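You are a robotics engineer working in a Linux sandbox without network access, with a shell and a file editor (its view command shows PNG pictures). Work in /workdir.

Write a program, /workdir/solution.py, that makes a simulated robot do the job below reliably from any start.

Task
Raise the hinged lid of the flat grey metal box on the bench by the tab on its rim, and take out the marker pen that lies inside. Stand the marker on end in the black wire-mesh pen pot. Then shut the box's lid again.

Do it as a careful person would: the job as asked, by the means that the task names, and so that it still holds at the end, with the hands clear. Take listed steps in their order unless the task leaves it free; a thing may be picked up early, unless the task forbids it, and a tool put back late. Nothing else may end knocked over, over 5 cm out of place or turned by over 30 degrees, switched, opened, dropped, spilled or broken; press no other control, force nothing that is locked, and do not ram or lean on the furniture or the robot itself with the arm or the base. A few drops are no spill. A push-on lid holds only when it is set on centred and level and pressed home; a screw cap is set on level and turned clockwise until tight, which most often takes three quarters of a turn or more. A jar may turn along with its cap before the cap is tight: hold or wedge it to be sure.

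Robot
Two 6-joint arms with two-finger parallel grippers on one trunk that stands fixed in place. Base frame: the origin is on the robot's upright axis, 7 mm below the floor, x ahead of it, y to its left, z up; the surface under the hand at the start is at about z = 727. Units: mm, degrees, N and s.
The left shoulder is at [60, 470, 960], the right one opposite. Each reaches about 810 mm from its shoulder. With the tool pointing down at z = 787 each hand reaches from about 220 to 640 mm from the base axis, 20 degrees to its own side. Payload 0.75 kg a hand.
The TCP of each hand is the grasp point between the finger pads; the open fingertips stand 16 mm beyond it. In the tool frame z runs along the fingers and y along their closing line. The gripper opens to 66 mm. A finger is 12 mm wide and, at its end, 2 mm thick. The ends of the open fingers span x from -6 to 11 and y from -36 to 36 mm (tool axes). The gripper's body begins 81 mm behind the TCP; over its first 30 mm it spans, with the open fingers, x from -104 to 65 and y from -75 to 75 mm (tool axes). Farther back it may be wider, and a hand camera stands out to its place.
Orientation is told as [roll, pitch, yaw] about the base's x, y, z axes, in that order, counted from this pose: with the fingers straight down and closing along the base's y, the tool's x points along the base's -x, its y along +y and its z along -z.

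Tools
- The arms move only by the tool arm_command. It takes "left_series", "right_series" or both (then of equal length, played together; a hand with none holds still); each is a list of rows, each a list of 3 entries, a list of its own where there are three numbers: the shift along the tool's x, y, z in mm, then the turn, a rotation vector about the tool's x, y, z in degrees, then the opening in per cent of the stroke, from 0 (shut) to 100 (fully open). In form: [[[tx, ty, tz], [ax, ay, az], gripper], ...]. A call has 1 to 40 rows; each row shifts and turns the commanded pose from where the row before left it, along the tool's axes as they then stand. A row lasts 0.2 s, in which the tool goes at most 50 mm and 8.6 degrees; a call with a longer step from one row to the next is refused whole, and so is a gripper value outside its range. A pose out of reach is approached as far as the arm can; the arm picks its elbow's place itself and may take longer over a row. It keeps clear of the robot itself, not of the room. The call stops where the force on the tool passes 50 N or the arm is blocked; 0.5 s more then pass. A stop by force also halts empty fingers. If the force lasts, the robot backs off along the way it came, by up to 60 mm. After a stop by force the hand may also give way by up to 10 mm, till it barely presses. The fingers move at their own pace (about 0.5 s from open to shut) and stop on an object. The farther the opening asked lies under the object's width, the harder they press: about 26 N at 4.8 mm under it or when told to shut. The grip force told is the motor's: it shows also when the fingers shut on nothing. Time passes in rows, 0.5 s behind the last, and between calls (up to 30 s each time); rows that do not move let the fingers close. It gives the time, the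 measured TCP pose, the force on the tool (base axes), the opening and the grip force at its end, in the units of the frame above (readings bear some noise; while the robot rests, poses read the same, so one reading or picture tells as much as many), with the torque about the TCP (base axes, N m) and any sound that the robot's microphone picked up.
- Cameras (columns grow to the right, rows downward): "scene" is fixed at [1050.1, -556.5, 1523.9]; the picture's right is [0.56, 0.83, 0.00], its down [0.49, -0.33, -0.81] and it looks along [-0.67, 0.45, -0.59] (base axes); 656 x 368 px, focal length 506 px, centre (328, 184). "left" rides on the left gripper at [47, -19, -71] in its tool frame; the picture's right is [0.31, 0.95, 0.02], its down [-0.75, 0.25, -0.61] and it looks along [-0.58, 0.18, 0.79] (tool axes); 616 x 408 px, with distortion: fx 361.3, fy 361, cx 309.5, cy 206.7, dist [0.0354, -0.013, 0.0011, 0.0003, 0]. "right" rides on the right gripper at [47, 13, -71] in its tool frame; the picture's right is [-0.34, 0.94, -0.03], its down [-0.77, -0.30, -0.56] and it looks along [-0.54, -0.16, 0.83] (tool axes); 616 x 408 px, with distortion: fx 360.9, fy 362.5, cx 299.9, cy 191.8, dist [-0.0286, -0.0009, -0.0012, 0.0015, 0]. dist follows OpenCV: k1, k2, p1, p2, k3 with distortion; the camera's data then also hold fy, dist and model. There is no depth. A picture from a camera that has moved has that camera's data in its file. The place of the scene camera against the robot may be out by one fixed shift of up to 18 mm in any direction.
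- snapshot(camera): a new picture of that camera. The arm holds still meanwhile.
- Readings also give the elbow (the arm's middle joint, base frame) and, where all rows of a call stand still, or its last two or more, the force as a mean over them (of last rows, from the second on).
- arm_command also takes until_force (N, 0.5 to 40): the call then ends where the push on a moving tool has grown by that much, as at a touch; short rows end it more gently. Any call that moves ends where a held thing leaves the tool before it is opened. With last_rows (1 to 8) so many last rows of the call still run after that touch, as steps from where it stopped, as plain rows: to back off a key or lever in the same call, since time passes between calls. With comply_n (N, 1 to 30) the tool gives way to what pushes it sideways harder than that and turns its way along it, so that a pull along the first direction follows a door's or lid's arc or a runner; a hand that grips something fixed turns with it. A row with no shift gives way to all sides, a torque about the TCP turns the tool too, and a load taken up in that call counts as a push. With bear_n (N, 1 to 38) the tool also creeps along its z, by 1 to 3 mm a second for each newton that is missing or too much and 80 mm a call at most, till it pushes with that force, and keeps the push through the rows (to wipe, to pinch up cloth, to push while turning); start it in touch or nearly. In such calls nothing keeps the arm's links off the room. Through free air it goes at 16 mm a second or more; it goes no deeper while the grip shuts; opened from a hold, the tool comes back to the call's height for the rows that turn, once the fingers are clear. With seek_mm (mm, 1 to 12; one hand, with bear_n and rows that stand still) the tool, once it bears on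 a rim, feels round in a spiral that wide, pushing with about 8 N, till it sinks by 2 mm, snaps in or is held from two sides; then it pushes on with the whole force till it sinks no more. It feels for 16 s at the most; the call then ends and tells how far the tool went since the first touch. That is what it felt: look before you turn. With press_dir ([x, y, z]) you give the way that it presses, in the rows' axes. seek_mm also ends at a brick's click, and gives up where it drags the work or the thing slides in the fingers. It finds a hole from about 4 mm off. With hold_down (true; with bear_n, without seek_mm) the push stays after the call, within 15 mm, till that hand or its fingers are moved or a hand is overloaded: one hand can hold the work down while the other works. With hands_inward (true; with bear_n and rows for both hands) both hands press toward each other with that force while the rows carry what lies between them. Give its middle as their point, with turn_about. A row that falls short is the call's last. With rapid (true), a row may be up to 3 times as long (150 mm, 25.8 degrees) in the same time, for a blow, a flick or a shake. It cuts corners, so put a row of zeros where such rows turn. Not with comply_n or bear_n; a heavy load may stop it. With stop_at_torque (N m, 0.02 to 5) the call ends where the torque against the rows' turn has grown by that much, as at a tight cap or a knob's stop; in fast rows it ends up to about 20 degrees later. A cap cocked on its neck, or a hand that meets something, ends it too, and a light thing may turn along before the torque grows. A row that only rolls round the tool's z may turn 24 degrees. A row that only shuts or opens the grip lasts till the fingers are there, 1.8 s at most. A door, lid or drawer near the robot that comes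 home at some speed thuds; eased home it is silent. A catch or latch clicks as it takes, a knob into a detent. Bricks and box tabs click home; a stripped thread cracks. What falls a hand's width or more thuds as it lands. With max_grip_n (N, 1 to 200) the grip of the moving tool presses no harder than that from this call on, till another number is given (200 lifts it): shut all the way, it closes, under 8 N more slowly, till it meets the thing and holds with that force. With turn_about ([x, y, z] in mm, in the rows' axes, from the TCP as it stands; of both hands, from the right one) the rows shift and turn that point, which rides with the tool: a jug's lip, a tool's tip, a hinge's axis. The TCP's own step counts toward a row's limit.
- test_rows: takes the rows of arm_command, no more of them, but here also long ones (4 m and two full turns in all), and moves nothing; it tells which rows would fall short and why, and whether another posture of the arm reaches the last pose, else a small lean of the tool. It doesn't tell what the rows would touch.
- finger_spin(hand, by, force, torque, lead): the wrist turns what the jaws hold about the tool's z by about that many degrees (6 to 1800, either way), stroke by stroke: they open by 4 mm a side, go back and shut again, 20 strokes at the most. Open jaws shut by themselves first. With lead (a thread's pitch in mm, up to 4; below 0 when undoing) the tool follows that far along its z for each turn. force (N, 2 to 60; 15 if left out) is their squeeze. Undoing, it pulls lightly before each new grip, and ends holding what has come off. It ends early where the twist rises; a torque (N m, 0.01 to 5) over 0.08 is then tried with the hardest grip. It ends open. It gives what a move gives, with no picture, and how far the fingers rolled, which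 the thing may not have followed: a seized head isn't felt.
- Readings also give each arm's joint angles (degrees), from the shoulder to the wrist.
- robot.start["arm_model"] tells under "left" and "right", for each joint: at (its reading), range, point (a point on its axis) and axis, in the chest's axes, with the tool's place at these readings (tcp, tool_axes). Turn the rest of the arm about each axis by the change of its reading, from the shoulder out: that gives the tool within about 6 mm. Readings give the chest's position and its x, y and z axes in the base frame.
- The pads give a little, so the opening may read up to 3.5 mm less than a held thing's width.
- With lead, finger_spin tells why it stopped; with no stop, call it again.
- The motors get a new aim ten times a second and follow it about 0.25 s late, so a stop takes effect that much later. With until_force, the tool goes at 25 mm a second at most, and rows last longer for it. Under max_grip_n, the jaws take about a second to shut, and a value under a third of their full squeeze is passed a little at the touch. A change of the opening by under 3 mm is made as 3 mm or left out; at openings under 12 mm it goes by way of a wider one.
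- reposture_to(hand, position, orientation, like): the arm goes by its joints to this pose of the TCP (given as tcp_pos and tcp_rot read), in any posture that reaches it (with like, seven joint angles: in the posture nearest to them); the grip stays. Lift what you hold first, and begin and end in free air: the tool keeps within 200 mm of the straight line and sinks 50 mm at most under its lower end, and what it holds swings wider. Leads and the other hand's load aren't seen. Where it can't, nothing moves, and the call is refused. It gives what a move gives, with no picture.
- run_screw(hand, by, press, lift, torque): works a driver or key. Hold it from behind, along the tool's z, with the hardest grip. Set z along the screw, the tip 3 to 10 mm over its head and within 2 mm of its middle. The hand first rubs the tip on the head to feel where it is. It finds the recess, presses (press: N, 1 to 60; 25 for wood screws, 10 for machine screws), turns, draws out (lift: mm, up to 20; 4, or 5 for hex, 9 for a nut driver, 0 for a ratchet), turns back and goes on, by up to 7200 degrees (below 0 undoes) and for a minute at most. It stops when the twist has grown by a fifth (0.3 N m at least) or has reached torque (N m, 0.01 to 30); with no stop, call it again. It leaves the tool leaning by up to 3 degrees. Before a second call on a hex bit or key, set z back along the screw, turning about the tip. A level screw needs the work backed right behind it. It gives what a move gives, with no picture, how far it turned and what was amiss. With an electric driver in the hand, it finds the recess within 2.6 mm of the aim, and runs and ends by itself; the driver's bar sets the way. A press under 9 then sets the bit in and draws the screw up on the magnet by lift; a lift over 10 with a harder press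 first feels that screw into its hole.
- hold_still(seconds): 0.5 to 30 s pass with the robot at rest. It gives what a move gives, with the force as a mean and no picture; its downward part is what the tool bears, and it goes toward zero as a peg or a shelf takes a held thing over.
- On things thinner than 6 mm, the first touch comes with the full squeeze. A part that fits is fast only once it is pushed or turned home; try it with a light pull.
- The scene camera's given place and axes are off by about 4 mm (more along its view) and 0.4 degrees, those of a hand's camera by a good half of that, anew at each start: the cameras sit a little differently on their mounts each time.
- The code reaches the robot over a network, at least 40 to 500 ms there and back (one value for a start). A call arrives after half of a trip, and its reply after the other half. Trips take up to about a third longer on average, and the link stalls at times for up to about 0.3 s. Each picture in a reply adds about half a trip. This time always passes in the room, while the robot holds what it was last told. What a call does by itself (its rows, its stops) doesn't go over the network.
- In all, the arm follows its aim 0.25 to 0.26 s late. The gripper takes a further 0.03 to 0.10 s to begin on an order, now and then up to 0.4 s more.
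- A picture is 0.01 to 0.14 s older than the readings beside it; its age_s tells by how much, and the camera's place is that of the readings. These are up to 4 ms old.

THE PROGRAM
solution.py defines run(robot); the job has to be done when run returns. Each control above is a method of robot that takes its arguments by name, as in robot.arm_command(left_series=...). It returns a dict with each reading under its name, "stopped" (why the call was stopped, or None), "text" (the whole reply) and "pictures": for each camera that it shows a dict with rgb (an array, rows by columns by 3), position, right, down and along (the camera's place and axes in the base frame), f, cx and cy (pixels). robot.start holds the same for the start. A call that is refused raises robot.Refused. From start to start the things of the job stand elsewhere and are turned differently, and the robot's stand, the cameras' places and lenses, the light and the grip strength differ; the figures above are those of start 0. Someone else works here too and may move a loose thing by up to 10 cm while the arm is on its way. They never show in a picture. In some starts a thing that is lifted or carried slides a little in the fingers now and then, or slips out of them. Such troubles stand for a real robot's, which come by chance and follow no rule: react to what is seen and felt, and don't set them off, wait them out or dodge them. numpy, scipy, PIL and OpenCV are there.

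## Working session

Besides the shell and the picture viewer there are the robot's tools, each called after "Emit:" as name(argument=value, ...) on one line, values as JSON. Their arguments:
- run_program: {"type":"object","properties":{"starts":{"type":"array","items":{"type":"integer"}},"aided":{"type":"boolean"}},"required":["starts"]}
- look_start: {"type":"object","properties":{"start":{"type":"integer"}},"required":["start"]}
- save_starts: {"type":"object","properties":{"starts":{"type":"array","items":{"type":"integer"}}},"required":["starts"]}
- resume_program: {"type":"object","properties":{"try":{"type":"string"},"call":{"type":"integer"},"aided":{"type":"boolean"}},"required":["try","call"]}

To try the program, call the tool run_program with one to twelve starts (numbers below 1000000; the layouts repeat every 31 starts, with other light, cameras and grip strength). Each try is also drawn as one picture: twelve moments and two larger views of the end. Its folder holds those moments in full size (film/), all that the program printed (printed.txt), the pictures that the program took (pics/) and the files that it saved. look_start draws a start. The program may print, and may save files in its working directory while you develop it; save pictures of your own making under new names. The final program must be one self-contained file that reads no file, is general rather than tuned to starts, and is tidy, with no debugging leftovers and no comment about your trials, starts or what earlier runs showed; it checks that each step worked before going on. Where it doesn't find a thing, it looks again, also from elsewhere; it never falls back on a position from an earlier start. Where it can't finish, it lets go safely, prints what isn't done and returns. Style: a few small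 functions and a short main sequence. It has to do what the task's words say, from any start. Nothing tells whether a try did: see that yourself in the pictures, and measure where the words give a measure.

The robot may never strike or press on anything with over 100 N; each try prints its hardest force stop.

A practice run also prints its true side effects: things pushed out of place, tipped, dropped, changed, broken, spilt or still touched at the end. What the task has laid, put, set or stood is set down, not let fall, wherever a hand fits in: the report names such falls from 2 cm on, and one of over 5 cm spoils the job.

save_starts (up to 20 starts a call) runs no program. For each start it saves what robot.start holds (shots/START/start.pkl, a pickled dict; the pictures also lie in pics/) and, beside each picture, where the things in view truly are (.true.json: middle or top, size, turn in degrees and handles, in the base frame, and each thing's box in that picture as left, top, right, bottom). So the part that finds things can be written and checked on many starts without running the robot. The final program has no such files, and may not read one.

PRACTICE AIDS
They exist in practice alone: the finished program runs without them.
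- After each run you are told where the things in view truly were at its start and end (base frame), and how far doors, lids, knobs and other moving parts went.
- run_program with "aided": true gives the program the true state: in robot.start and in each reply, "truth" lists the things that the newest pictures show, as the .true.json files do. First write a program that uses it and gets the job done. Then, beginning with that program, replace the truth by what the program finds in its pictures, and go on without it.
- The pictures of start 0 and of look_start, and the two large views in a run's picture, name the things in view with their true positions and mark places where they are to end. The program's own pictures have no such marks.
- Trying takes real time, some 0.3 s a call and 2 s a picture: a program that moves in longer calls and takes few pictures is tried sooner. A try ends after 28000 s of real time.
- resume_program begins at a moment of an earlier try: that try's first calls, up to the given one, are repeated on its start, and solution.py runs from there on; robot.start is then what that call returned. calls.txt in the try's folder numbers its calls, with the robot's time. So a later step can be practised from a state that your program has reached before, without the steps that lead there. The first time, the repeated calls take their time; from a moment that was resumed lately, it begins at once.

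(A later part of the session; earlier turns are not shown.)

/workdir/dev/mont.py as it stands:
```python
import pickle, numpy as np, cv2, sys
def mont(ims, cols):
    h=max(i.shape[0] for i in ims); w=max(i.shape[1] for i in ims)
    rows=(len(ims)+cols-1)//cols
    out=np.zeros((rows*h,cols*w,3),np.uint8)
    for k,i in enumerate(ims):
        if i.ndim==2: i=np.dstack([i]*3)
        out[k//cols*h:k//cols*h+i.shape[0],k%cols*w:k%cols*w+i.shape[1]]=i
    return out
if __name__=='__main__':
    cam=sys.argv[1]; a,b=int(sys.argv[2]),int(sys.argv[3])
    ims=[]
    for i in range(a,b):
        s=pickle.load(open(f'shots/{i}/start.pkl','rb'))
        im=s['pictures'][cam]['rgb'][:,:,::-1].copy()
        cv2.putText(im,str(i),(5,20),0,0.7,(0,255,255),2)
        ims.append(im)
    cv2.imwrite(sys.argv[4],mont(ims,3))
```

```bash
cd /workdir && cat src/g_marker.py src/h_main.py dev/wrap.py dev/brief.sh dev/build.sh dev/calls.sh
```

```text
# ---------------------------------------------------------------- the marker

PICK_OPENING, GRASP_OFFSET, CLUTTER_HEIGHT, OVER_POT = 38, 40, 70, POT_HEIGHT + 25
POT_VIEWS = (-50, -160, 230), (150, -60, 230), (-100, 110, 240)
WATCH_FROM = 240, 490
DOWNWARD = np.array([[50., 35, 85, 0, 50, roll] for roll in (-140, 0, 140)])
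LEVEL = np.array([[40., 20, 140, 0, -45, 0], [15, 30, 130, -80, -65, 20], [15, 30, 130, -80, -55, -150],
                  [50, 25, 130, 70, -60, -30]])


def in_tool(T, marker):
    return marker._replace(middle=apply(inv(T), marker.middle), axis=marker.axis @ T[:3, :3])


def foot_of(grasp):
    """The held marker's far end, and the direction toward it (tool axes)."""
    way = grasp.axis * np.sign((grasp.middle - PADS) @ grasp.axis)
    return grasp.middle + way * MARKER_LENGTH / 2, way


def at_marker(s, marker, grasp):
    """Wish for the hand round the lying marker, to hold it as in grasp, with no wall between the fingers."""
    box = inv(box_pose(s))
    side = np.sign(distance(apply(box, marker.middle), WALLS))
    fingers = np.concatenate([finger(sign, PICK_OPENING, 40) for sign in (-1, 1)]).reshape(-1, 3)

    def wish(T):
        miss = apply(T, PADS) - marker.middle - marker.axis * ((PADS - grasp.middle) @ grasp.axis)
        return np.r_[3 * miss[2], 2 * miss @ marker.axis, 0.4 * miss, 60 * (T[:3, :3] @ grasp.axis - marker.axis),
                     15 * T[2, 1], 30 * max(T[2, 2] + 0.6, 0),
                     np.minimum(side * distance(apply(box @ T, fingers), WALLS) - 3, 0)]

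    return wish


def in_pot(arm, grasp):
    """Wish for the held marker nearly upright, with its foot on the middle of the pot's floor."""
    s, (foot, way) = arm.world.state(), foot_of(grasp)

    def wish(T):
        lean = T[:3, :3] @ way + UP
        return np.r_[3 * (apply(T, foot) - np.r_[s['pot'], s['bench'] + FLOOR - 4] - 25 * lean), 12 * lean,
                     100 * max(norm(lean) - 0.2, 0), 0.5 * min(arm.lowest(T) - s['bench'][0] - CLUTTER_HEIGHT, 0)]

    return wish


def choose_grasp(arm, marker):
    """The grasp (the marker in tool axes) that suits both picking up and standing, and the angles for picking."""
    options = []
    for slant in np.radians([50, 60, 70, 80, 90, -50, -60, -70]):
        way = np.array([np.sin(slant), 0, np.cos(slant)])
        grasps = [Marker(1, PADS + GRASP_OFFSET * way, end * way) for end in (1, -1)]
        stand = arm.plan(in_pot(arm, grasps[0]), LEVEL, opening=30)
        for grasp in grasps:
            pick = arm.plan(at_marker(arm.world.state(), marker, grasp), DOWNWARD, opening=PICK_OPENING)
            options.append((pick.cost + stand.cost, grasp, pick.angles))
    cost, grasp, q = min(options, key=lambda option: option[0])
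    if cost > 150:
        raise Failed('the marker lies out of reach')
    return grasp, q


def look_at_pot(arm, offset, height=70):
    """Find the pot with the hand's camera, from elsewhere and with the scene camera's help if need be."""
    for shift in ((0, 0, 0), (0, 0, 50), (0, 120, 50), (0, -120, 50), (100, 0, 50)):
        s = arm.world.state()
        view = arm.look(np.r_[s['pot'], s['bench'] + height] + shift, offset)
        if find_pot(arm.world, view):
            return view
        find_pot(arm.world, scene_view(arm.robot.snapshot(camera='scene')))
    raise Failed('the pen pot was not found')


def seek_marker(arm, places):
    """The marker, if it lies near one of the places."""
    for place in places:
        view = arm.look(np.r_[place, arm.world.state()['bench']], (-50, -100, 320))
        find_box(arm.world, view)
        marker = lying_marker(arm.world, view, place, 170)
        if marker.score > 0.5:
            return marker
    return None


def marker_in_pot(arm):
    arm.opening = arm.STROKE
    return any(standing_marker(arm.world, look_at_pot(arm, offset)).score > 0.45 for offset in POT_VIEWS)


def holds_marker(arm):
    return arm.opening == 0 and 12 < arm.width < 25


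def check_hold(arm):
    if not holds_marker(arm):
        raise Failed('the marker is not in the fingers')


def lower(arm, T):
    """Come down on a pose from just above it, without sideways corrections once the hand may touch."""
    arm.slide(pose(17 * UP) @ T, 15, within=3.5)
    arm.slide(T, 4, within=8)


def pick_marker(arm, marker):
    """Grasp the marker after a closer look and lift it; gives the grasp and the pose where it was taken."""
    world = arm.world
    grasp, q = choose_grasp(arm, marker)
    toward_camera = 1.3 * (grasp.middle - PADS) * (grasp.middle[0] > 0)
    arm.travel(arm.reach(pose(110 * UP) @ arm.forward(q) @ pose(toward_camera), q))
    pot = world.state()['pot']
    find_pot(world, scene_view(arm.robot.snapshot(camera='scene')))
    view = arm.view()
    world.accept(world.fit(view, box_edges))
    closer = lying_marker(world, view, marker.middle, 30)
    if closer.score < 0.4 or closer.axis @ marker.axis < 0.95 or norm(world.state()['pot'] - pot) > 15:
        raise Failed('the marker or the pot has moved')
    T = arm.forward(arm.plan(at_marker(world.state(), closer, grasp), [q], opening=PICK_OPENING).angles)
    arm.opening = PICK_OPENING
    lower(arm, T)
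    arm.grip(0)
    check_hold(arm)
    grasp = in_tool(arm.tool(), closer)
    arm.slide(pose(120 * UP) @ T, 15)
    world.loosen('box', (2, 2, 0.5))
    check_hold(arm)
    return grasp, T


def line_up(arm, watcher, grasp):
    """Hold the marker upright over the pot, as the other hand's camera sees both; gives the pose to set it down."""
    seeds, seen = LEVEL, None
    load = [(*(grasp.middle + k * grasp.axis), 15) for k in range(-60, 61, 30)]
    for _ in range(5):
        seeds = [arm.plan(in_pot(arm, seen or grasp), seeds, opening=30).angles]
        above = pose(OVER_POT * UP) @ arm.forward(seeds[0])
        if seen and norm(change(arm.tool(), above)) < 25:
            arm.slide(above, 10, within=5)
            return arm.forward(seeds[0])
        arm.travel(arm.reach(above, seeds[0]), 25, load)
        check_hold(arm)
        offsets = [(x - arm.world.state()['pot'][0], 240, 230) for x in WATCH_FROM]
        held = held_marker(arm, [marker_judge(arm.world, look_at_pot(watcher, at, 110)) for at in offsets], grasp)
        seen = in_tool(arm.tool(), held) if held.score > 0.3 else grasp
    raise Failed('the marker could not be lined up with the pot')


def insert_marker(arm, watcher, grasp):
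    """Lower the marker onto the pot's floor, and see that the pot is still round it."""
    for _ in range(3):
        T, pot = line_up(arm, watcher, grasp), arm.world.state()['pot']
        lower(arm, T)
        find_pot(arm.world, watcher.view())
        if norm(arm.world.state()['pot'] - pot) < 20:
            return
        arm.slide(pose(OVER_POT * UP) @ T, 15)
    raise Failed('the pot is not round the marker')


def let_go(arm):
    """Open the fingers and back out of where the hand is."""
    arm.grip(max(arm.opening, 32))
    T, q = arm.tool(), arm.angles()
    back = arm.forward(arm.plan(lambda now: 0.2 * change(now, T @ pose((0, 0, -35))), [q]).angles)
    arm.slide(back, 8)
    arm.slide(pose(90 * UP) @ back, 15)


def stand_marker(arm, watcher, marker):
    """Carry the marker from where it lies into the pot; if that fails on the way, lay it back."""
    grasp, taken = pick_marker(arm, marker)
    try:
        insert_marker(arm, watcher, grasp)
    except Failed:
        if holds_marker(arm):
            watcher.travel(watcher.HOME)
            arm.slide(pose(100 * UP) @ arm.tool())
            arm.travel(arm.plan(lambda T: change(T, pose(120 * UP) @ taken), DOWNWARD).angles, 25)
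            lower(arm, taken)
        raise
    let_go(arm)
    watcher.travel(watcher.HOME)


def move_marker(arm, watcher):
    """Get the marker into the pot, from the box or from where it fell, and see that it stands there."""
    look_at_pot(arm, POT_VIEWS[0])
    box, pot = arm.world.state()['box'][:2], arm.world.state()['pot']
    for places in ([box], [pot + (60, 90), pot + (-70, 90), pot + (0, -110), box - (120, 0)]):
        marker = seek_marker(arm, places)
        if marker:
            stand_marker(arm, watcher, marker)
        if marker_in_pot(arm):
            return arm.travel(arm.HOME)
    raise Failed('the marker is not in the pot')


# ---------------------------------------------------------------- the job

def survey(robot):
    """The two arms, with a first belief about the bench, the box and the pot from the pictures at the start."""
    world = World()
    world.assume('wobble', 0, [1] * 6)
    world.assume('scene camera', 0, [10] * 3 + [0.5] * 3)
    world.assume('bench', 722, [12])
    world.assume('box', (410, 0, 0), [60, 120, 10])
    world.assume('box size', 1, [0.06])
    world.assume('lid', 0, [0.2])
    world.assume('bite', 0, [0])
    world.assume('pot', (330, -220), [60, 120])
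    arms = Arm(robot, world, 'left'), Arm(robot, world, 'right')
    for arm, partner in zip(arms, arms[::-1]):
        arm.partner = partner
        arm.calibrate_camera()
        arm.travel(arm.HOME)
    view = scene_view(robot.snapshot(camera='scene'))
    find_box(world, view)
    find_pot(world, view)
    return arms


def withdraw(arm):
    """Let go, back out of where the hand is, and go home."""
    if arm.tool()[2, 3] < arm.world.state()['bench'] + 270:
        with suppress(Failed):
            let_go(arm)
    with suppress(Failed):
        arm.opening = arm.STROKE
        arm.travel(arm.HOME)


def run(robot):
    left, right = survey(robot)
    steps = {'open the box': lambda: set_lid(left, opened=True),
             'stand the marker in the pot': lambda: move_marker(right, watcher=left),
             'shut the box': lambda: set_lid(left, opened=False)}
    for name, step in steps.items():
        for _ in range(6):
            try:
                step()
                break
            except (Failed, robot.Refused) as trouble:
                print(f'trying to {name}: {trouble}')
                withdraw(left)
                withdraw(right)
        else:
            print('not done:', name)
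            return




# ---- development recorder
import pickle as _pickle, time as _time, traceback as _tb, os as _os
np.set_printoptions(suppress=True, linewidth=250, precision=1)
_OUT = _os.environ.get('DEVOUT', '.')
def dbg(*a):
    with open(_OUT + '/dbg.txt', 'a') as f: print(*a, file=f)
class _Rec:
    def __init__(s, robot): s._r = robot; s.start = robot.start; s.Refused = robot.Refused; s.log = [('start', {}, robot.start)]
    def __getattr__(s, name):
        def call(**kw):
            r = getattr(s._r, name)(**kw); s.log.append((name, kw, r)); n = len(s.log) - 1
            note = [x for x in r['text'].split('\n') if not x.startswith(('left_', 'right_', 'chest', 'time_s', 'taken')) and 'allow a turn' not in x]
            if name in ('arm_command', 'reposture_to'):
                side = kw.get('hand', 'left' if 'left_series' in kw else 'right')
                dbg(n, r['time_s'], side, len(kw.get(side + '_series', [])), 'p', r[side + '_tcp_pos'], 'q', np.delete(r[side + '_joint angles'], 2).round().astype(int).tolist(), 'F', np.round(r[side + '_ft_force']).astype(int).tolist(), 'w', r[side + '_grip_width'], r[side + '_finger_force'], *(['NOTE', note, r['stopped']] if note or r['stopped'] else []))
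            elif note: dbg(n, name, note)
            if name == 'snapshot':
                for t in r.get('truth', []):
                    v = {'marker pen': lambda: (t['centre'], t.get('yaw'), t.get('tilt'), t.get('size')), 'cash box lid': lambda: (t['now'], t['pivot']), 'pen pot': lambda: t.get('centre')}.get(t['name'], lambda: None)()
                    if v and _SEEN.get(t['name']) != v: dbg('   T', t['name'], v); _SEEN[t['name']] = v
            return r
        return call
_run, _fit = run, World.fit
_SEEN = {}; _REC = [None]; _N = [0]
def _draw(view, pts, label):
    _N[0] += 1; im = np.ascontiguousarray((255 * (view.rgb[:, :, ::-1] / 255.) ** .75).astype(np.uint8))
    for p, q in pts:
        if np.isfinite(q) and np.abs(p).max() < 5000: cv2.circle(im, tuple(int(v) for v in p.round()), 1, (0, int(255 * q), int(255 * (1 - q))), -1)
    cv2.putText(im, label, (5, im.shape[0] - 8), 0, .7, (0, 255, 255), 2); cv2.imwrite(_OUT + '/fit%03d.jpg' % _N[0], im)
_FITS = []
def _fit2(self, view, shape, occluders=box_blocks, *a, **k):
    fit = _fit(self, view, shape, occluders, *a, **k); _FITS.append((fit, view, shape, occluders)); return fit
_accept = World.accept
def _accept2(self, fit, least=0.5):
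    _, view, shape, occluders = [f for f in _FITS if f[0] is fit][0]; s = self.state(fit.mean); n = len(_REC[0].log) - 1; name = shape.__name__.split('_')[0]
    E = shape(s); eye = view.camera(s)[:3, 3]; shown = np.ones(len(E), bool)
    for T, block in occluders(s): shown &= ~hidden(apply(inv(T), E[:, 0]), apply(inv(T), eye), block)
    E = apply(inv(view.camera(s)), E[shown]); _draw(view, zip(view.project(E[:, 0]), view.support(E, 1, np.nan)), '%d %s %.2f' % (n, name, fit.score))
    dbg(n, 'FIT', _N[0], name, '%.2f' % fit.score, 'ok' if fit.score >= least else 'REJ', *(['(' + ' '.join('%.2f/%.0f' % f[0][:2] for f in _FITS) + ')'] if len(_FITS) > 1 else []), *[f'{s[k].round(3 if "size" in k else 1).tolist()}' for k in s if k.split()[0] in name.replace('box', 'box lid bench')])
    _FITS.clear(); return _accept(self, fit, least)
World.fit, World.accept = _fit2, _accept2
_find_marker, _judge = find_marker, marker_judge
def marker_judge(world, view):
    j = _judge(world, view); j.view, j.C = view, inv(view.camera(world.state())); return j
def find_marker(world, judges, place, *a_, **k_):
    m = _find_marker(world, judges, place, *a_, **k_); n = len(_REC[0].log) - 1; kind = place.__qualname__.split('_')[0]
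    for j in judges:
        view, C = j.view, j.C; c, a = apply(C, m.middle), C[:3, :3] @ m.axis; t = unit(np.cross(c, a)); sc = j(m.middle[None], m.axis[None], MARKER_SPOTS)[0]
        _draw(view, [(view.project(c + p[0] * a + k * p[1] * t), 1 - i) for pair in MARKER_SPOTS for i, pp in enumerate(pair) for p in pp[::2] for k in (1, -1)], '%d %s %.2f' % (n, kind, sc))
        dbg(n, 'MARK', _N[0], kind, '%.2f' % sc, m.middle.round(1).tolist(), m.axis.round(2).tolist())
    return m
_swing = swing_lid
def swing_lid(arm, angles):
    out = []; drive = arm.drive; last = [None]
    def gap():
        s = arm.world.state(); p = (apply(inv(box_pose(s)) @ arm.tool(), (-6, -arm.width / 2, 16)) - HINGE) * s['box size']
        return np.hypot(p[0], p[2]) - 170.8 * s['box size'][0] + s['bite'][0]
    def d(*a):
        if last[0] is not None and abs(gap() - last[0]) > 1e-6: dbg('CORR %+.1f' % (gap() - last[0]))
        drive(*a); last[0] = gap(); out.append('%.0f' % gap())
    arm.drive = d
    try: _swing(arm, angles)
    finally: del arm.drive; dbg('SWING', *out)
_feel = feel_lid
def feel_lid(arm):
    _feel(arm); dbg('CORR bite%+.1f' % arm.world.state()['bite'][0])
_let_go = let_go
def let_go(arm):
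    _let_go(arm)
_choose = choose_grasp
def choose_grasp(*a):
    r = _choose(*a); dbg('GRASP', r[0].middle, r[0].axis.round(2).tolist(), r[1]); return r
_print = print
def print(*a, **k):
    if 'file' not in k: dbg('PRINT', *a)
    _print(*a, **k)
def run(robot):
    rec = _REC[0] = _Rec(robot)
    try: _run(rec)
    except Exception: dbg(_tb.format_exc()); print(_tb.format_exc()[-400:])
    finally:
        if _OUT == '.': _pickle.dump(rec.log, open('log.pkl', 'wb'))
# one compact paragraph per run
for d in /workdir/runs/$1; do echo "== $(basename $d)"; python3 - $d <<'PY'
import sys,re
out=[]
for l in open(sys.argv[1]+'/dbg.txt'):
    l=l.strip().replace(', ',',').replace('.0,',',').replace('.0]',']'); w=l.split()
    if 'lambda' in l and 'REJ' not in l or not w: continue
    if len(w)>1 and w[1]=='FIT': out.append(w[3][0]+w[4][2:]+('!' if w[5]=='REJ' else ''))
    elif len(w)>1 and w[1]=='MARK': out.append('#'+w[2]+w[3][0].upper()+w[4][2:])
    elif w[0]=='SWING': r=list(map(int,w[1:])); out.append(f'r{min(r)}-{max(r)}'+'*'*(len(r)-15))
    elif w[0]=='CORR': out.append('c'+w[1])
    elif 'NOTE' in l: out.append(f'<{w[0]} {w[2]} '+l.split('NOTE')[1][3:].replace('stopped in row','row').replace('heard: ','').replace(' hand out of reach,approached as far as the arm can','').replace("'] None",'')[:70]+'>')
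    elif w[0]=='PRINT': out.append('\n  '+l.split(':')[-1]+'\n ')
    elif l.startswith('T marker'): out.append('M'+','.join(l[14:].split(',')[:5]))
    elif l.startswith('T pen'): out.append('P'+w[-1])
    elif l.startswith('T cash'): out.append('B'+w[-1][:-6].replace('[','')+')')
    elif w[0]=='Traceback': out.append('CRASH')
print(*out)
PY
done
cd /workdir; cat src/[a-z]_*.py dev/wrap.py > solution.py; python3 -c "import solution"
sed 's/, /,/g; s/\.0\b//g; s/hand out of reach,approached as far as the arm can//' /workdir/runs/$1/dbg.txt | cut -c1-230 | grep -v lambda | awk -v a=$2 -v b=$3 '($1+0>=a && $1+0<=b)'
```

```bash
cd /workdir && cat src/c_vision.py src/e_find.py; cat dev/ed.py dev/lay.py dev/t35.py dev/sel.py
```

```text
# ---------------------------------------------------------------- seeing

class View:
    """A picture with its lens, its edges by direction, and its camera's pose for a given state."""
    DIRECTIONS = 12

    def __init__(self, picture, camera):
        self.camera, self.rgb = camera, picture['rgb']
        self.focal = np.array([picture['f'], picture.get('fy', picture['f'])])
        self.centre = np.array([picture['cx'], picture['cy']])
        self.lens = picture.get('dist', np.zeros(5))
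        self.free = np.pad(np.ones(np.subtract(self.rgb.shape[:2], 6), np.uint8), 3)
        self.tone = cv2.GaussianBlur(np.log(self.rgb.astype(np.float32) + 25), (0, 0), 0.9)
        gx, gy = cv2.Sobel(self.tone, -1, 1, 0) / 8, cv2.Sobel(self.tone, -1, 0, 1) / 8
        self.slopes = np.dstack([(gx * gx).mean(2), (gx * gy).mean(2), (gy * gy).mean(2)])
        self.trace_edges(1, 0.004)

    def trace_edges(self, clutter, grain):
        """Rate each pixel as an edge of each direction, against the slopes around it and the picture's grain."""
        xx, xy, yy = cv2.split(cv2.GaussianBlur(self.slopes, (0, 0), 0.8))
        level = clutter * cv2.GaussianBlur(np.sqrt(xx + yy), (0, 0), 5) + grain
        self.edges = [(((yy - xx) * np.cos(a) - 2 * xy * np.sin(a) - 0.6 * (xx + yy)) / (1.6 * level ** 2))
                      .clip(0, 1).astype(np.float32)
                      for a in np.arange(self.DIRECTIONS) * 2 * np.pi / self.DIRECTIONS]
        self.spread = {}

    def project(self, points):
        """Pixels of points given in the camera's axes."""
        xy = points[..., :2] / np.maximum(points[..., 2:], 1)
        r2 = np.minimum((xy ** 2).sum(-1, keepdims=True), 2)
        k1, k2, p1, p2, _ = self.lens
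        bent = xy * (1 + k1 * r2 + k2 * r2 ** 2 + 2 * xy.clip(-2, 2) @ [[p2], [p1]]) + r2 * [p2, p1]
        return bent * self.focal + self.centre

    def cover(self, points):
        """Leave out what a convex body (camera's axes) covers."""
        cv2.fillConvexPoly(self.free, cv2.convexHull(self.project(points).astype(np.int32)), 0)

    def index(self, pixels):
        x, y = np.moveaxis(np.rint(pixels.clip(0, np.subtract(self.free.shape[::-1], 1))).astype(int), -1, 0)
        return y, x

    def support(self, samples, reach, unseen=0.3):
        """For each edge sample, how well (0 to 1) an edge of its direction shows within reach pixels."""
        if reach not in self.spread:
            disc = cv2.getStructuringElement(cv2.MORPH_ELLIPSE, (2 * reach + 1,) * 2)
            self.spread[reach] = np.array([cv2.GaussianBlur(cv2.dilate(e * self.free, disc), (0, 0), 0.6 * reach)
                                           for e in self.edges])
        pixels = self.project(samples)
        way = pixels[..., 1, :] - pixels[..., 0, :]
        kind = np.rint(np.arctan2(way[..., 1], way[..., 0]) * self.DIRECTIONS / np.pi).astype(int)
        y, x = self.index(pixels[..., 0, :])
        return np.where(self.free[y, x], self.spread[reach][kind % self.DIRECTIONS, y, x], unseen)

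    def nearest_edges(self, samples, reach):
        """The edge pixel across each sample, and the edge's normal weighted by its trustworthiness."""
        pixels, each = self.project(samples), np.arange(len(samples))
        normal = unit(pixels[:, 1] - pixels[:, 0] + 1e-9) @ [[0, 1], [-1, 0]]
        steps = np.arange(-reach, reach + 0.1, 0.25)
        line = (pixels[:, :1].clip(-99, 9999) + steps[:, None] * normal[:, None]).astype(np.float32)
        xx, xy, yy = cv2.split(cv2.remap(self.slopes, line, None, cv2.INTER_CUBIC))
        nx, ny = normal.T[:, :, None]
        strength = np.sqrt(np.maximum(5 * (xx * nx * nx + 2 * xy * nx * ny + yy * ny * ny) - 4 * (xx + yy), 0))
        best = (strength * np.exp(-0.7 * (steps / reach) ** 2)).argmax(1)
        usable = self.free[self.index(line)].all(1) & (np.abs(steps[best]) < reach)
        blur = 1 + 0.5 * self.focal[0] / np.maximum(samples[:, 0, 2], 30)
        return line[each, best], normal * (usable * np.minimum(strength[each, best] / 0.03, 1) / blur)[:, None]


class World:
    """Gaussian belief about the things and about the errors of the arms and cameras."""

    def __init__(self):
        self.slots, self.mean, self.cov = {}, np.zeros(0), np.zeros((0, 0))
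        self.random = np.random.default_rng(0)

    def assume(self, name, mean, spread):
        """Set some values anew, independent of all that is known."""
        if name not in self.slots:
            self.slots[name] = slice(len(self.mean), len(self.mean) + len(spread))
            self.mean, self.cov = np.r_[self.mean, spread], block_diag(self.cov, np.diag(spread))
        slot = self.slots[name]
        self.mean[slot], self.cov[slot], self.cov[:, slot] = mean, 0, 0
        self.loosen(name, spread)

    def loosen(self, name, spread):
        self.cov[self.slots[name], self.slots[name]] += np.diag(np.square(spread))

    def state(self, values=None):
        return {name: (self.mean if values is None else values)[slot].copy() for name, slot in self.slots.items()}

    def fit(self, view, shape, occluders=box_blocks, tries=4000, fewest=25):
        """Match a shape's edges to a view: the belief that would follow, and the share of edges found."""
        self.assume('wobble', 0, [0.5] * 3 + [0.1] * 3)
        root = np.linalg.cholesky(self.cov + 1e-10 * np.eye(len(self.mean)))

        def seen(z):
            s = self.state(self.mean + root @ z)
            return apply(inv(view.camera(s)), shape(s))

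        def linearise(z):
            s = self.state(self.mean + root @ z)
            points, eye = shape(s)[:, 0], view.camera(s)[:3, 3]
            shown = np.ones(len(points), bool)
            for T, block in occluders(s):
                shown &= ~hidden(apply(inv(T), points), apply(inv(T), eye), block)
            samples, shown[0] = seen(z), True
            return samples[shown], np.array([seen(z + e / 100) - samples for e in np.eye(len(z))])[:, shown] * 100

        fits = []
        for z in self.search(view, *linearise(np.zeros(len(root))), tries):
            for reach in (6, 3, 2):
                samples, slope = linearise(z)
                z, samples, information = self.refine(view, samples, slope, z, reach)
            found = np.where(samples[:, 0, 2] < 120, view.support(samples, 3, np.nan), view.support(samples, 1, np.nan))
            score = np.nansum(found) / max(np.isfinite(found).sum(), fewest) - 0.004 * z @ z
            evidence = np.nansum(found - 0.3) - z @ z / 2
            fits.append(Fit(score, evidence, self.mean + root @ z, root @ inv(information) @ root.T))
        return max(fits, key=lambda fit: fit.score)

    def search(self, view, samples, slope, tries):
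        """Coarse to fine random search over the belief; gives the few best deviations from it."""
        thin = len(samples) // 120 + 1
        samples, slope = samples[::thin], slope[:, ::thin]
        moves = view.project(samples[:, 0] + slope[:, :, 0] / 100) - view.project(samples[:, 0])
        moves = moves.clip(-2, 2).reshape(len(slope), -1) * 100 / np.sqrt(len(samples))
        modes, size, _ = np.linalg.svd(moves, full_matrices=False)
        modes, size = modes[:, :8], size[:8] + 1e-6
        slope = np.tensordot(modes.T, slope, 1)

        def rate(z, reach):
            return view.support(samples + np.tensordot(z, slope, 1), reach).mean(-1) - 0.004 * (z ** 2).sum(-1)

        z = self.random.normal(size=(tries, len(size))) * np.minimum(size / 4, 1.2)
        for reach, keep in ((10, 80), (5, 40), (3, 16), (1, 6)):
            z = z[np.argsort(-rate(z, reach))[:keep]]
            for _ in range(6):
                near = z[:, None] + self.random.normal(size=(keep, 16, len(size))) * np.minimum(reach / size, 1) / 2
                near[:, 0] = z
                z = near[np.arange(keep), rate(near, reach).argmax(1)]
        return z[np.argsort(-rate(z, 1))[:3]] @ modes.T

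    @staticmethod
    def refine(view, samples, slope, z, reach):
        """Draw the samples onto the nearest edges by robust least squares."""
        edge, normal = view.nearest_edges(samples, reach)
        for _ in range(4):
            pixels = view.project(samples[:, 0])
            miss = ((pixels - edge) * normal).sum(-1)
            J = ((view.project(samples[:, 0] + slope[:, :, 0] / 100) - pixels) * normal).sum(-1) * 100
            weighted = J / (1 + (2 * miss) ** 2)
            information = weighted @ J.T + np.eye(len(z))
            step = -np.linalg.solve(information, weighted @ miss + z)
            z, samples = z + step, samples + np.tensordot(step, slope, 1)
        return z, samples, information

    def accept(self, fit, least=0.5):
        if fit.score >= least:
            self.mean, self.cov = fit.mean, fit.cov
        return fit.score >= least


def camera_pose(picture):
    return frame(picture['position'], picture['along'], picture['down'])


def scene_view(reply):
    picture = reply['pictures']['scene']
    return View(picture, lambda s: camera_pose(picture) @ pose(*s['scene camera'].reshape(2, 3)))


# ---------------------------------------------------------------- finding the things

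def refit(world, view, name, shape, leap, **options):
    """Fit a thing where it was or, if that fits clearly better, where someone may have moved it."""
    fits = []
    for share in (0.015, 1):
        trial = deepcopy(world)
        trial.loosen(name, np.multiply(leap, share))
        fits.append(trial.fit(view, shape, **options))
    return fits[int(fits[1].score > fits[0].score + 0.1)]


def find_box(world, view):
    """Update the box and whether its lid is open or shut; tells whether the view shows it."""
    fits = []
    for angle in (0, LID_OPEN):
        trial = deepcopy(world)
        trial.assume('lid', angle, [0.2])
        fits.append(refit(trial, view, 'box', box_edges, (55, 55, 12), tries=15000, fewest=60))
    return world.accept(max(fits, key=lambda fit: fit.evidence), 0.48)


def find_pot(world, view):
    """Update the pot, whose edges are faint against the bench; tells whether the view shows it."""
    keen = copy(view)
    keen.trace_edges(0.8, 0.001)
    return world.accept(refit(world, keen, 'pot', pot_edges, (60, 60), fewest=100), 0.45)


# Pairs of patches on one side of the marker, the first brighter than the second.
# A patch is a few spots, each so many mm from the middle toward the cap, and so many mm across.
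MARKER_SPOTS = np.array(
    [[[(s + k, 6) for k in range(0, 20, 4)], [(s + k, 11.5) for k in range(0, 20, 4)]] for s in (-56, -30, -4)]
    + [[[(s + k, 13) for k in range(0, 20, 4)], [(s + k, 6) for k in range(0, 20, 4)]] for s in (24, 46)]
    + [[[(bright, t) for t in range(1, 6)], [(dark, t) for t in range(1, 6)]]
       for bright, dark in ((13, 22), (-56, -65), (72, 63))])


def marker_judge(world, view):
    """A function that rates middles and axes by how well the view shows a white barrel and a dark cap there."""
    camera = inv(view.camera(world.state()))
    tones = cv2.GaussianBlur(np.dstack([view.tone.min(2), view.tone.max(2)]), (0, 0), 1)
    channel = (np.arange(len(MARKER_SPOTS)) >= 3).astype(int).reshape(-1, 1, 1, 1)

    def judge(middle, axis, spots):
        middle, axis = apply(camera, middle), axis @ camera[:3, :3].T
        across = np.cross(unit(middle), axis)
        y, x = view.index(view.project(middle + np.tensordot([spots, spots * (1, -1)], [axis, unit(across)], 1)))
        tone, seen = tones[y, x, channel].mean(3), view.free[y, x].all((2, 3))
        edges = (np.tanh(2.5 * (tone[:, :, 0] - tone[:, :, 1])) * seen).min(0).mean(0)
        contrast = tone[:, :3, 0].mean((0, 1)) - tone[:, 3:5, 1].mean((0, 1))
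        return edges * np.clip(contrast / 0.8, 0, 1) * np.minimum(2 * norm(across, axis=1), 1) ** 2

    return judge


def find_marker(world, judges, place, span, tries=30000, doubt=0):
    """The best rated marker. place turns numbers within span into middles and axes; doubt favours small ones."""
    def rate(numbers, spots=MARKER_SPOTS):
        scores = [judge(*place(*numbers.T), spots) for judge in judges]
        return np.mean(scores, axis=0) - doubt * np.square(numbers / span).sum(1)

    numbers = world.random.uniform(-1, 1, (tries, len(span))) * span
    coarse = [rate(part, MARKER_SPOTS[:, :, 2:3]) for part in np.array_split(numbers, 40)]
    numbers = numbers[np.argsort(-np.concatenate(coarse))[:60]]
    for step in np.geomspace(4, 0.4, 12):
        near = numbers[:, None] + world.random.normal(0, step, (60, 30, len(span)))
        near[:, 0] = numbers
        near = near.clip(np.negative(span), span)
        numbers = near[np.arange(60), rate(near.reshape(-1, len(span))).reshape(60, -1).argmax(1)]
    scores = rate(numbers)
    return Marker(scores.max(), *(vectors[scores.argmax()] for vectors in place(*numbers.T)))


def lying_marker(world, view, near, span):
    """The likeliest marker that lies on the bench or in the box, within span mm of a place."""
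    s = world.state()

    def place(x, y, yaw):
        middle = np.c_[near[0] + x, near[1] + y, 0 * x + s['bench'] + MARKER_RADIUS]
        middle[:, 2] += FLOOR * (distance(apply(inv(box_pose(s)), middle), BODY) < 0)
        return middle, np.c_[np.cos(np.radians(yaw)), np.sin(np.radians(yaw)), 0 * yaw]

    return find_marker(world, [marker_judge(world, view)], place, (span, span, 190), 4000 + 5 * span ** 2)


def held_marker(arm, judges, grasp):
    """The marker upright in the hand, where it may have slid along its length or swivelled between the pads."""
    T = arm.tool()
    pads, axis, along = apply(T, PADS), T[:3, :3] @ grasp.axis, (grasp.middle - PADS) @ grasp.axis

    def place(x, y, slide, swivel, lean):
        axes = unit(axis + np.tan(np.radians([swivel, lean])).T @ [np.cross(T[:3, 1], axis), T[:3, 1]])
        return pads + np.c_[x, y, 0 * x] + (along + slide)[:, None] * axes, axes

    return find_marker(arm.world, judges, place, (28, 28, 30, 35, 9), 100000, doubt=0.08)


def standing_marker(world, view):
    """The likeliest marker that stands on the pot's floor."""
    s = world.state()

    def place(x0, y0, x1, y1, end):
        up = unit(np.c_[x1 - x0, y1 - y0, 0 * end + POT_HEIGHT - FLOOR])
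        foot = np.c_[x0, y0, 0 * end] + np.r_[s['pot'], s['bench'] + FLOOR + 2]
        return foot + up * MARKER_LENGTH / 2, up * np.sign(end)[:, None]

    return find_marker(world, [marker_judge(world, view)], place, (30,) * 5)


def sub(p,*pairs):
    p='/workdir/src/'+p if '/' not in p else '/workdir/'+p; t=open(p).read()
    for a,b in pairs:
        assert a in t,(p,a); t=t.replace(a,b,1)
    open(p,'w').write(t)
import sys,pickle,json,glob,time,numpy as np
np.set_printoptions(suppress=True,linewidth=220,precision=2)
def lib(pattern='/workdir/src/[a-z]_*.py'):
    g={}
    exec(compile(''.join(open(f).read() for f in sorted(glob.glob(pattern))),'lib','exec'),g); return g
class Rob:
    def __init__(s,i): s.start=pickle.load(open(f'/workdir/shots/{i}/start.pkl','rb'))
def truth(i):
    s={}
    for cam in ('scene','left','right'):
      for x in json.load(open(f'/workdir/shots/{i}/pics/000_{cam}.true.json'))['things']:
        if x['name']=='cash box': s.update({'box':np.array([*x['centre'][:2],x['yaw']+90]),'bench':np.array(x['foot_top_z'][:1]),'box size':np.array([x['size'][0]/250])})
        if x['name']=='pen pot' and 'centre' in x: s['pot']=np.array(x['centre'][:2])
    s['lid']=np.array([0.]); return s

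def setup(g,i,lid=0):
    r=Rob(i); w=g['World'](); t=truth(i); t['bite']=np.zeros(1); t['lid'][0]=lid
    for k,v in t.items(): w.assume(k,v,[1e-3]*len(v))
    L,R=g['Arm'](r,w,'left'),g['Arm'](r,w,'right'); L.partner,R.partner=R,L; L.joints=L.HOME.copy(); R.joints=R.HOME.copy(); return w,L,R
from lay import *
__import__('cv2').setNumThreads(1)
g=lib(); globals().update(g)
i=int(sys.argv[1]); w,L,R=setup(g,i,105); s=w.state(); k=s['box size'][0]
for x,y,yaw in ((0,0,90),(-82+9/k,0,90),(82-9/k,0,90),(-60,40,90),(-82+9/k,50,90),(82-9/k,-50,90),(0,123-9/k,0),(0,-123+9/k,0),(0,50,30),(0,0,0)):
    B=box_pose(s); m=Marker(1,apply(B,(x,y,0))+13*UP,unit(B[:3,:3]@[np.cos(np.radians(yaw)),np.sin(np.radians(yaw)),0])); t0=time.process_time()
    try: grasp,q=choose_grasp(R,m)
    except Failed as e: print(x,y,yaw,e); continue
    T=R.forward(q); tips=apply(T,np.concatenate([finger(sg,PICK_OPENING,0)[0] for sg in (-1,1)]))[:,2]-s['bench']-4
    print('%d %d %d'%(x,y,yaw),q.round(),'ax',grasp.axis,'miss',in_tool(T,m).middle-grasp.middle,'roll %.0f'%np.degrees(np.arcsin(T[2,1])),'clr %.0f'%R.clearance(s,PICK_OPENING)(T).min(),'tips',tips[:4].min().round(),tips[4:].min().round(),'t%.0f'%(time.process_time()-t0))
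import sys,cv2
sys.path.insert(0,'/workdir/dev')
from mont import mont
L=[x.split(':') for x in sys.argv[2:]]
cv2.imwrite('/workdir/view/a.png',mont([cv2.imread(f'/workdir/runs/{sys.argv[1]}_start{s}/fit{int(n):03d}.jpg') for s,n in L],min(3,len(L))))
```

```bash
cd /workdir && sed -i "s/and 'allow a turn' not in x\]/and 'allow a turn' not in x and 'stops so far' not in x]/" dev/wrap.py && grep -n "stops so far" runs/022_start15/dbg.txt | head -2 | cut -c1-500; sed -E "s/NOTE \['[^']*stops so far[^']*'\] None//" runs/022_start15/dbg.txt | sed 's/, /,/g; s/\.0\b//g' | cut -c1-200 | grep -v lambda | awk '/^5[5-9] |^6[0-9] |^7[0-9] |^8[0-9] |PRINT|GRASP|T marker/' | head -70
```

```text
91:67 163.5 right 3 p [484.3, -7.7, 741.0] q [52, 60, 57, -21, 44, 155] F [12, 16, -1] w 26.2 0.1 NOTE ['stops so far: 1, the hardest at 50 N', 'stopped in row 1 (right hand): the force on the tool passed its limit at 50 N (the readings are from after the stop); the commanded pose is now the measured one'] stopped in row 1 (right hand): the force on the tool passed its limit at 50 N (the readings are from after the stop); the commanded pose is now the measured one
93:68 166.8 left 13 p [350.0, 389.8, 1146.0] q [15, -19, 95, 0, 89, 15] F [-9, 4, -11] w 65.9 0.1 NOTE ['stops so far: 1, the hardest at 50 N'] None
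   T marker pen ([422,70,732],-94,0,[135,20,18])
   T marker pen ([425,70,732],-94,0,[135,20,18])
GRASP [39.6  0.  22.7] [-0.94,-0,-0.34] [ 50.   60.4  55.3  15.5  49.  134.4]
PRINT trying to stand the marker in the pot: the marker is not in the fingers
   T marker pen ([494,38,733],-90,126,[135,20,18])
55 FIT 19 pot 0.68 ok (0.68/45 0.67/43) [308.4,-294.7]
56 136.9 right 25 p [384.6,-13.4,931.4] q [41,39,66,43,73,53] F [-15,-14,0] w 65.9 0
57 FIT 20 box 0.76 ok (0.60/20 0.70/31 0.76/35 0.77/37) [719] [427,75.5,-3.1] [0.989] [105]
57 MARK 21 lying 0.68 [491.3,40.5,732] [0.01,-1,-0]
GRASP [41.4  0.  15.9] [-0.98,-0,-0.17] [ 51.7  58.9  58.9 -15.2  42.4 149.8]
58 149.8 right 29 p [475.6,42.9,832] q [56,64,30,-16,68,148] F [2,3,4] w 65.9 0.2
59 FIT 22 pot 0.76 ok (0.76/53 0.76/53) [308.3,-293.7]
60 FIT 23 box 0.74 ok [717.6] [428,75.8,-3] [0.99] [105]
60 MARK 24 lying 0.55 [494.1,37.3,730.6] [0.01,-1,-0]
61 154.5 right 10 p [479.7,-8.6,752.6] q [52,58,58,-21,46,154] F [13,20,-5] w 37.8 0
62 155.6 right 2 p [480.4,-10.6,745.8] q [52,59,58,-21,45,154] F [0,4,6] w 37.8 0
63 156.6 right 2 p [480.2,-11.9,743.2] q [52,59,58,-20,46,154] F [-18,-20,9] w 37.5 0.1
64 158.7 right 7 p [484.1,-7.8,743.1] q [52,60,57,-21,45,155] F [-14,-13,19] w 37.3 0
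65 160.7 right 7 p [484.4,-7.5,743.1] q [52,60,57,-21,44,154] F [-20,-22,26] w 37.3 0.1
66 162.7 right 7 p [484.4,-7.7,743.4] q [52,60,57,-22,44,155] F [-8,-6,23] w 37.5 0.1
67 163.5 right 3 p [484.3,-7.7,741] q [52,60,57,-21,44,155] F [12,16,-1] w 26.2 0.1 NOTE ['stops so far: 1,the hardest at 50 N','stopped in row 1 (right hand): the force on the tool passed its limit a
PRINT trying to stand the marker in the pot: stopped in row 1 (right hand): the force on the tool passed its limit at 50 N (the readings are from after the stop); the commanded pose is now the measure
68 166.8 left 13 p [350,389.8,1146] q [15,-19,95,0,89,15] F [-9,4,-11] w 65.9 0.1 
69 168.1 right 3 p [485.5,-8.1,742.3] q [52,60,57,-22,44,155] F [5,4,0] w 31.9 0 
70 170.2 right 7 p [474,-12.5,783.7] q [53,53,63,-22,45,156] F [15,18,-7] w 32.1 0 
71 172.2 right 7 p [474.5,-11.9,872.7] q [53,45,60,-19,55,152] F [1,0,-10] w 32.1 0 
72 177.8 right 25 p [345.8,-407.4,1155.3] q [14,-20,93,-3,92,16] F [10,4,8] w 65.9 0.1 
73 181.1 right 13 p [274.8,-417.6,940.2] q [-8,3,123,24,93,-30] F [2,1,5] w 65.9 0 
   T marker pen ([495,41,732],-95,144,[135,20,18])
74 FIT 25 pot 0.68 ok (0.68/44 0.68/45) [307.3,-293.7]
75 188 right 25 p [393,-15.5,915.2] q [41,41,64,42,74,53] F [-16,-15,1] w 65.9 0.1 
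76 FIT 26 box 0.77 ok (0.64/23 0.69/30 0.77/38 0.81/41) [717.5] [428.3,76.4,-3.1] [0.989] [105]
76 MARK 27 lying 0.88 [487.6,43.4,730.5] [-0.09,-1,-0]
GRASP [39.6  0.  22.7] [-0.94,-0,-0.34] [ 49.9  56.4  65.9  -7.3  31.3 148.2]
77 202 right 35 p [484.9,38.9,828.2] q [53,59,41,-11,57,149] F [-17,-24,2] w 65.9 0.1 
78 FIT 28 pot 0.75 ok (0.75/53 0.75/53) [307.2,-292.9]
79 FIT 29 box 0.72 ok [716.9] [429.5,76.6,-2.9] [0.99] [105]
79 MARK 30 lying 0.68 [487.9,42.4,729.9] [-0.1,-1,-0]
80 206.4 right 8 p [481,-7.1,748.2] q [50,56,64,-11,35,149] F [4,6,4] w 38.1 0.1 
81 207.4 right 2 p [479.4,-8.7,739.1] q [50,57,64,-10,36,149] F [-15,-16,8] w 37.8 0 
82 209.4 right 7 p [486.8,-1.5,739.1] q [50,58,61,-11,35,150] F [-22,-25,27] w 37.3 0 
83 211.4 right 7 p [486.4,-1.7,739] q [50,58,63,-11,33,150] F [7,8,20] w 37.5 0.1 
84 213.4 right 7 p [485.9,-2.1,739.3] q [50,58,63,-11,33,150] F [-8,-10,17] w 37 0.1 
PRINT trying to stand the marker in the pot: the hand is held up
85 216.6 left 13 p [349.5,388.5,1146.1] q [16,-19,95,0,89,15] F [2,1,4] w 65.9 0 
86 217.8 right 3 p [485.9,-2.1,739.3] q [50,58,63,-11,33,150] F [-7,-9,17] w 37 0 
87 220.1 right 8 p [475.6,-11.9,776.3] q [50,51,70,-11,34,150] F [14,16,-8] w 38.1 0.1 
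88 222.1 right 7 p [475.1,-10,866.9] q [50,42,66,-10,45,148] F [-2,-2,-8] w 38.1 0 
89 227.8 right 25 p [352.1,-406.2,1154.7] q [14,-18,92,-3,92,16] F [11,3,7] w 65.9 0.1 
   T marker pen ([498,43,732],-94,144,[135,20,18])
GRASP [39.6  0.  22.7] [-0.94,-0,-0.34] [ 49.8  56.9  65.   -6.9  31.6 147.9]
PRINT trying to stand the marker in the pot: the hand is held up
   T marker pen ([500,44,732],-94,144,[135,20,18])
GRASP [39.6  0.  22.7] [-0.94,-0,-0.34] [ 49.6  57.3  64.3  -6.6  31.8 147.1]
PRINT trying to stand the marker in the pot: the hand is held up
   T marker pen ([501,45,732],-94,144,[135,20,18])
GRASP [39.6  0.  22.7] [-0.94,-0,-0.34] [ 49.5  57.7  63.6  -6.1  32.  146. ]
   T marker pen ([297,-285,907],-16,96,[135,20,18])
   T marker pen ([297,-285,907],-15,96,[135,20,18])
   T marker pen ([308,-293,791],37,90,[135,20,18])
   T marker pen ([287,-292,790],179,76,[135,20,18])
```

```bash
cd /workdir && python3 dev/sel.py 022 15:21 15:24 15:30 3:18 21:18 21:15; ls runs/022_start15/film | head -20; grep -n "MARK\|GRASP\|T marker\|PRINT" runs/022_start21/dbg.txt | cut -c1-150 | head -14; grep -B3 -A8 "MARK 18" runs/022_start21/dbg.txt | cut -c1-150
```

```text
00_0s.png
01_19s.png
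02_48s.png
03_81s.png
04_109s.png
05_150s.png
06_188s.png
07_228s.png
08_282s.png
09_340s.png
10_431s.png
11_506s.png
22:   T marker pen ([435.0, 55.0, 733.0], -85.0, 0, [135.0, 20.0, 18.0])
54:40 MARK 15 lying 0.82 [444.3, 50.3, 732.1] [0.1, -1.0, -0.0]
55:GRASP [-28.6   0.   34.7] [0.77, -0.0, -0.64] [ 41.1  58.3  67.   51.9  41.4 -91. ]
59:43 MARK 18 lying 0.49 [442.7, 61.9, 732.2] [0.12, -0.99, -0.0]
65:PRINT trying to stand the marker in the pot: the marker is not in the fingers
73:   T marker pen ([431.0, 53.0, 732.0], -80.0, 54, [135.0, 20.0, 18.0])
77:57 MARK 21 lying 0.77 [443.9, 45.7, 732.3] [0.15, -0.99, -0.0]
78:GRASP [36.6  0.  29. ] [-0.87, -0.0, -0.5] [ 42.5  59.7  59.9  34.   48.  103.1]
82:60 MARK 24 lying 0.67 [446.4, 42.8, 732.1] [0.16, -0.99, -0.0]
90:   T marker pen ([262.0, -241.0, 910.0], 176.0, 89, [135.0, 20.0, 18.0])
93:   T marker pen ([262.0, -241.0, 910.0], 179.0, 89, [135.0, 20.0, 18.0])
95:69 MARK 27 held 0.75 [262.5, -242.3, 907.4] [-0.0, 0.03, 1.0]
96:69 MARK 28 held 0.79 [262.5, -242.3, 907.4] [-0.0, 0.03, 1.0]
104:   T marker pen ([270.0, -238.0, 791.0], 95.0, 90, [135.0, 20.0, 18.0])
41 103.2 right 25 p [445.1, 10.4, 842.0] q [42, 47, 68, 44, 49, -80] F [-13, -13, 4] w 65.9 0.0
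42 FIT 16 pot 0.82 ok (0.82/61 0.82/61) [270.7, -243.2]
43 FIT 17 box 0.56 ok [719.2] [446.8, 12.6, 5.0] [1.057] [105.0]
43 MARK 18 lying 0.49 [442.7, 61.9, 732.2] [0.12, -0.99, -0.0]
44 108.5 right 13 p [443.7, 22.5, 753.8] q [42, 58, 64, 50, 43, -88] F [-12, -13, 8] w 37.8 0.1
45 110.5 right 7 p [447.8, 28.4, 754.0] q [42, 59, 62, 51, 43, -89] F [-17, -14, 18] w 37.8 0.1
46 112.6 right 7 p [448.2, 28.2, 753.7] q [43, 59, 63, 51, 42, -89] F [8, 7, 21] w 37.8 0.1
47 114.6 right 7 p [446.9, 28.2, 753.6] q [43, 59, 63, 50, 43, -89] F [2, 6, 21] w 37.8 0.0
48 116.0 right 3 p [446.1, 28.5, 755.9] q [43, 59, 63, 51, 43, -90] F [-2, 1, 20] w 0.0 22.7
PRINT trying to stand the marker in the pot: the marker is not in the fingers
49 119.2 left 13 p [348.8, 396.7, 1142.7] q [15, -19, 95, -1, 90, 10] F [-10, 4, -12] w 65.5 0.1
50 120.6 right 3 p [445.6, 27.8, 754.5] q [43, 59, 63, 51, 43, -90] F [3, 6, 21] w 32.0 0.1
```

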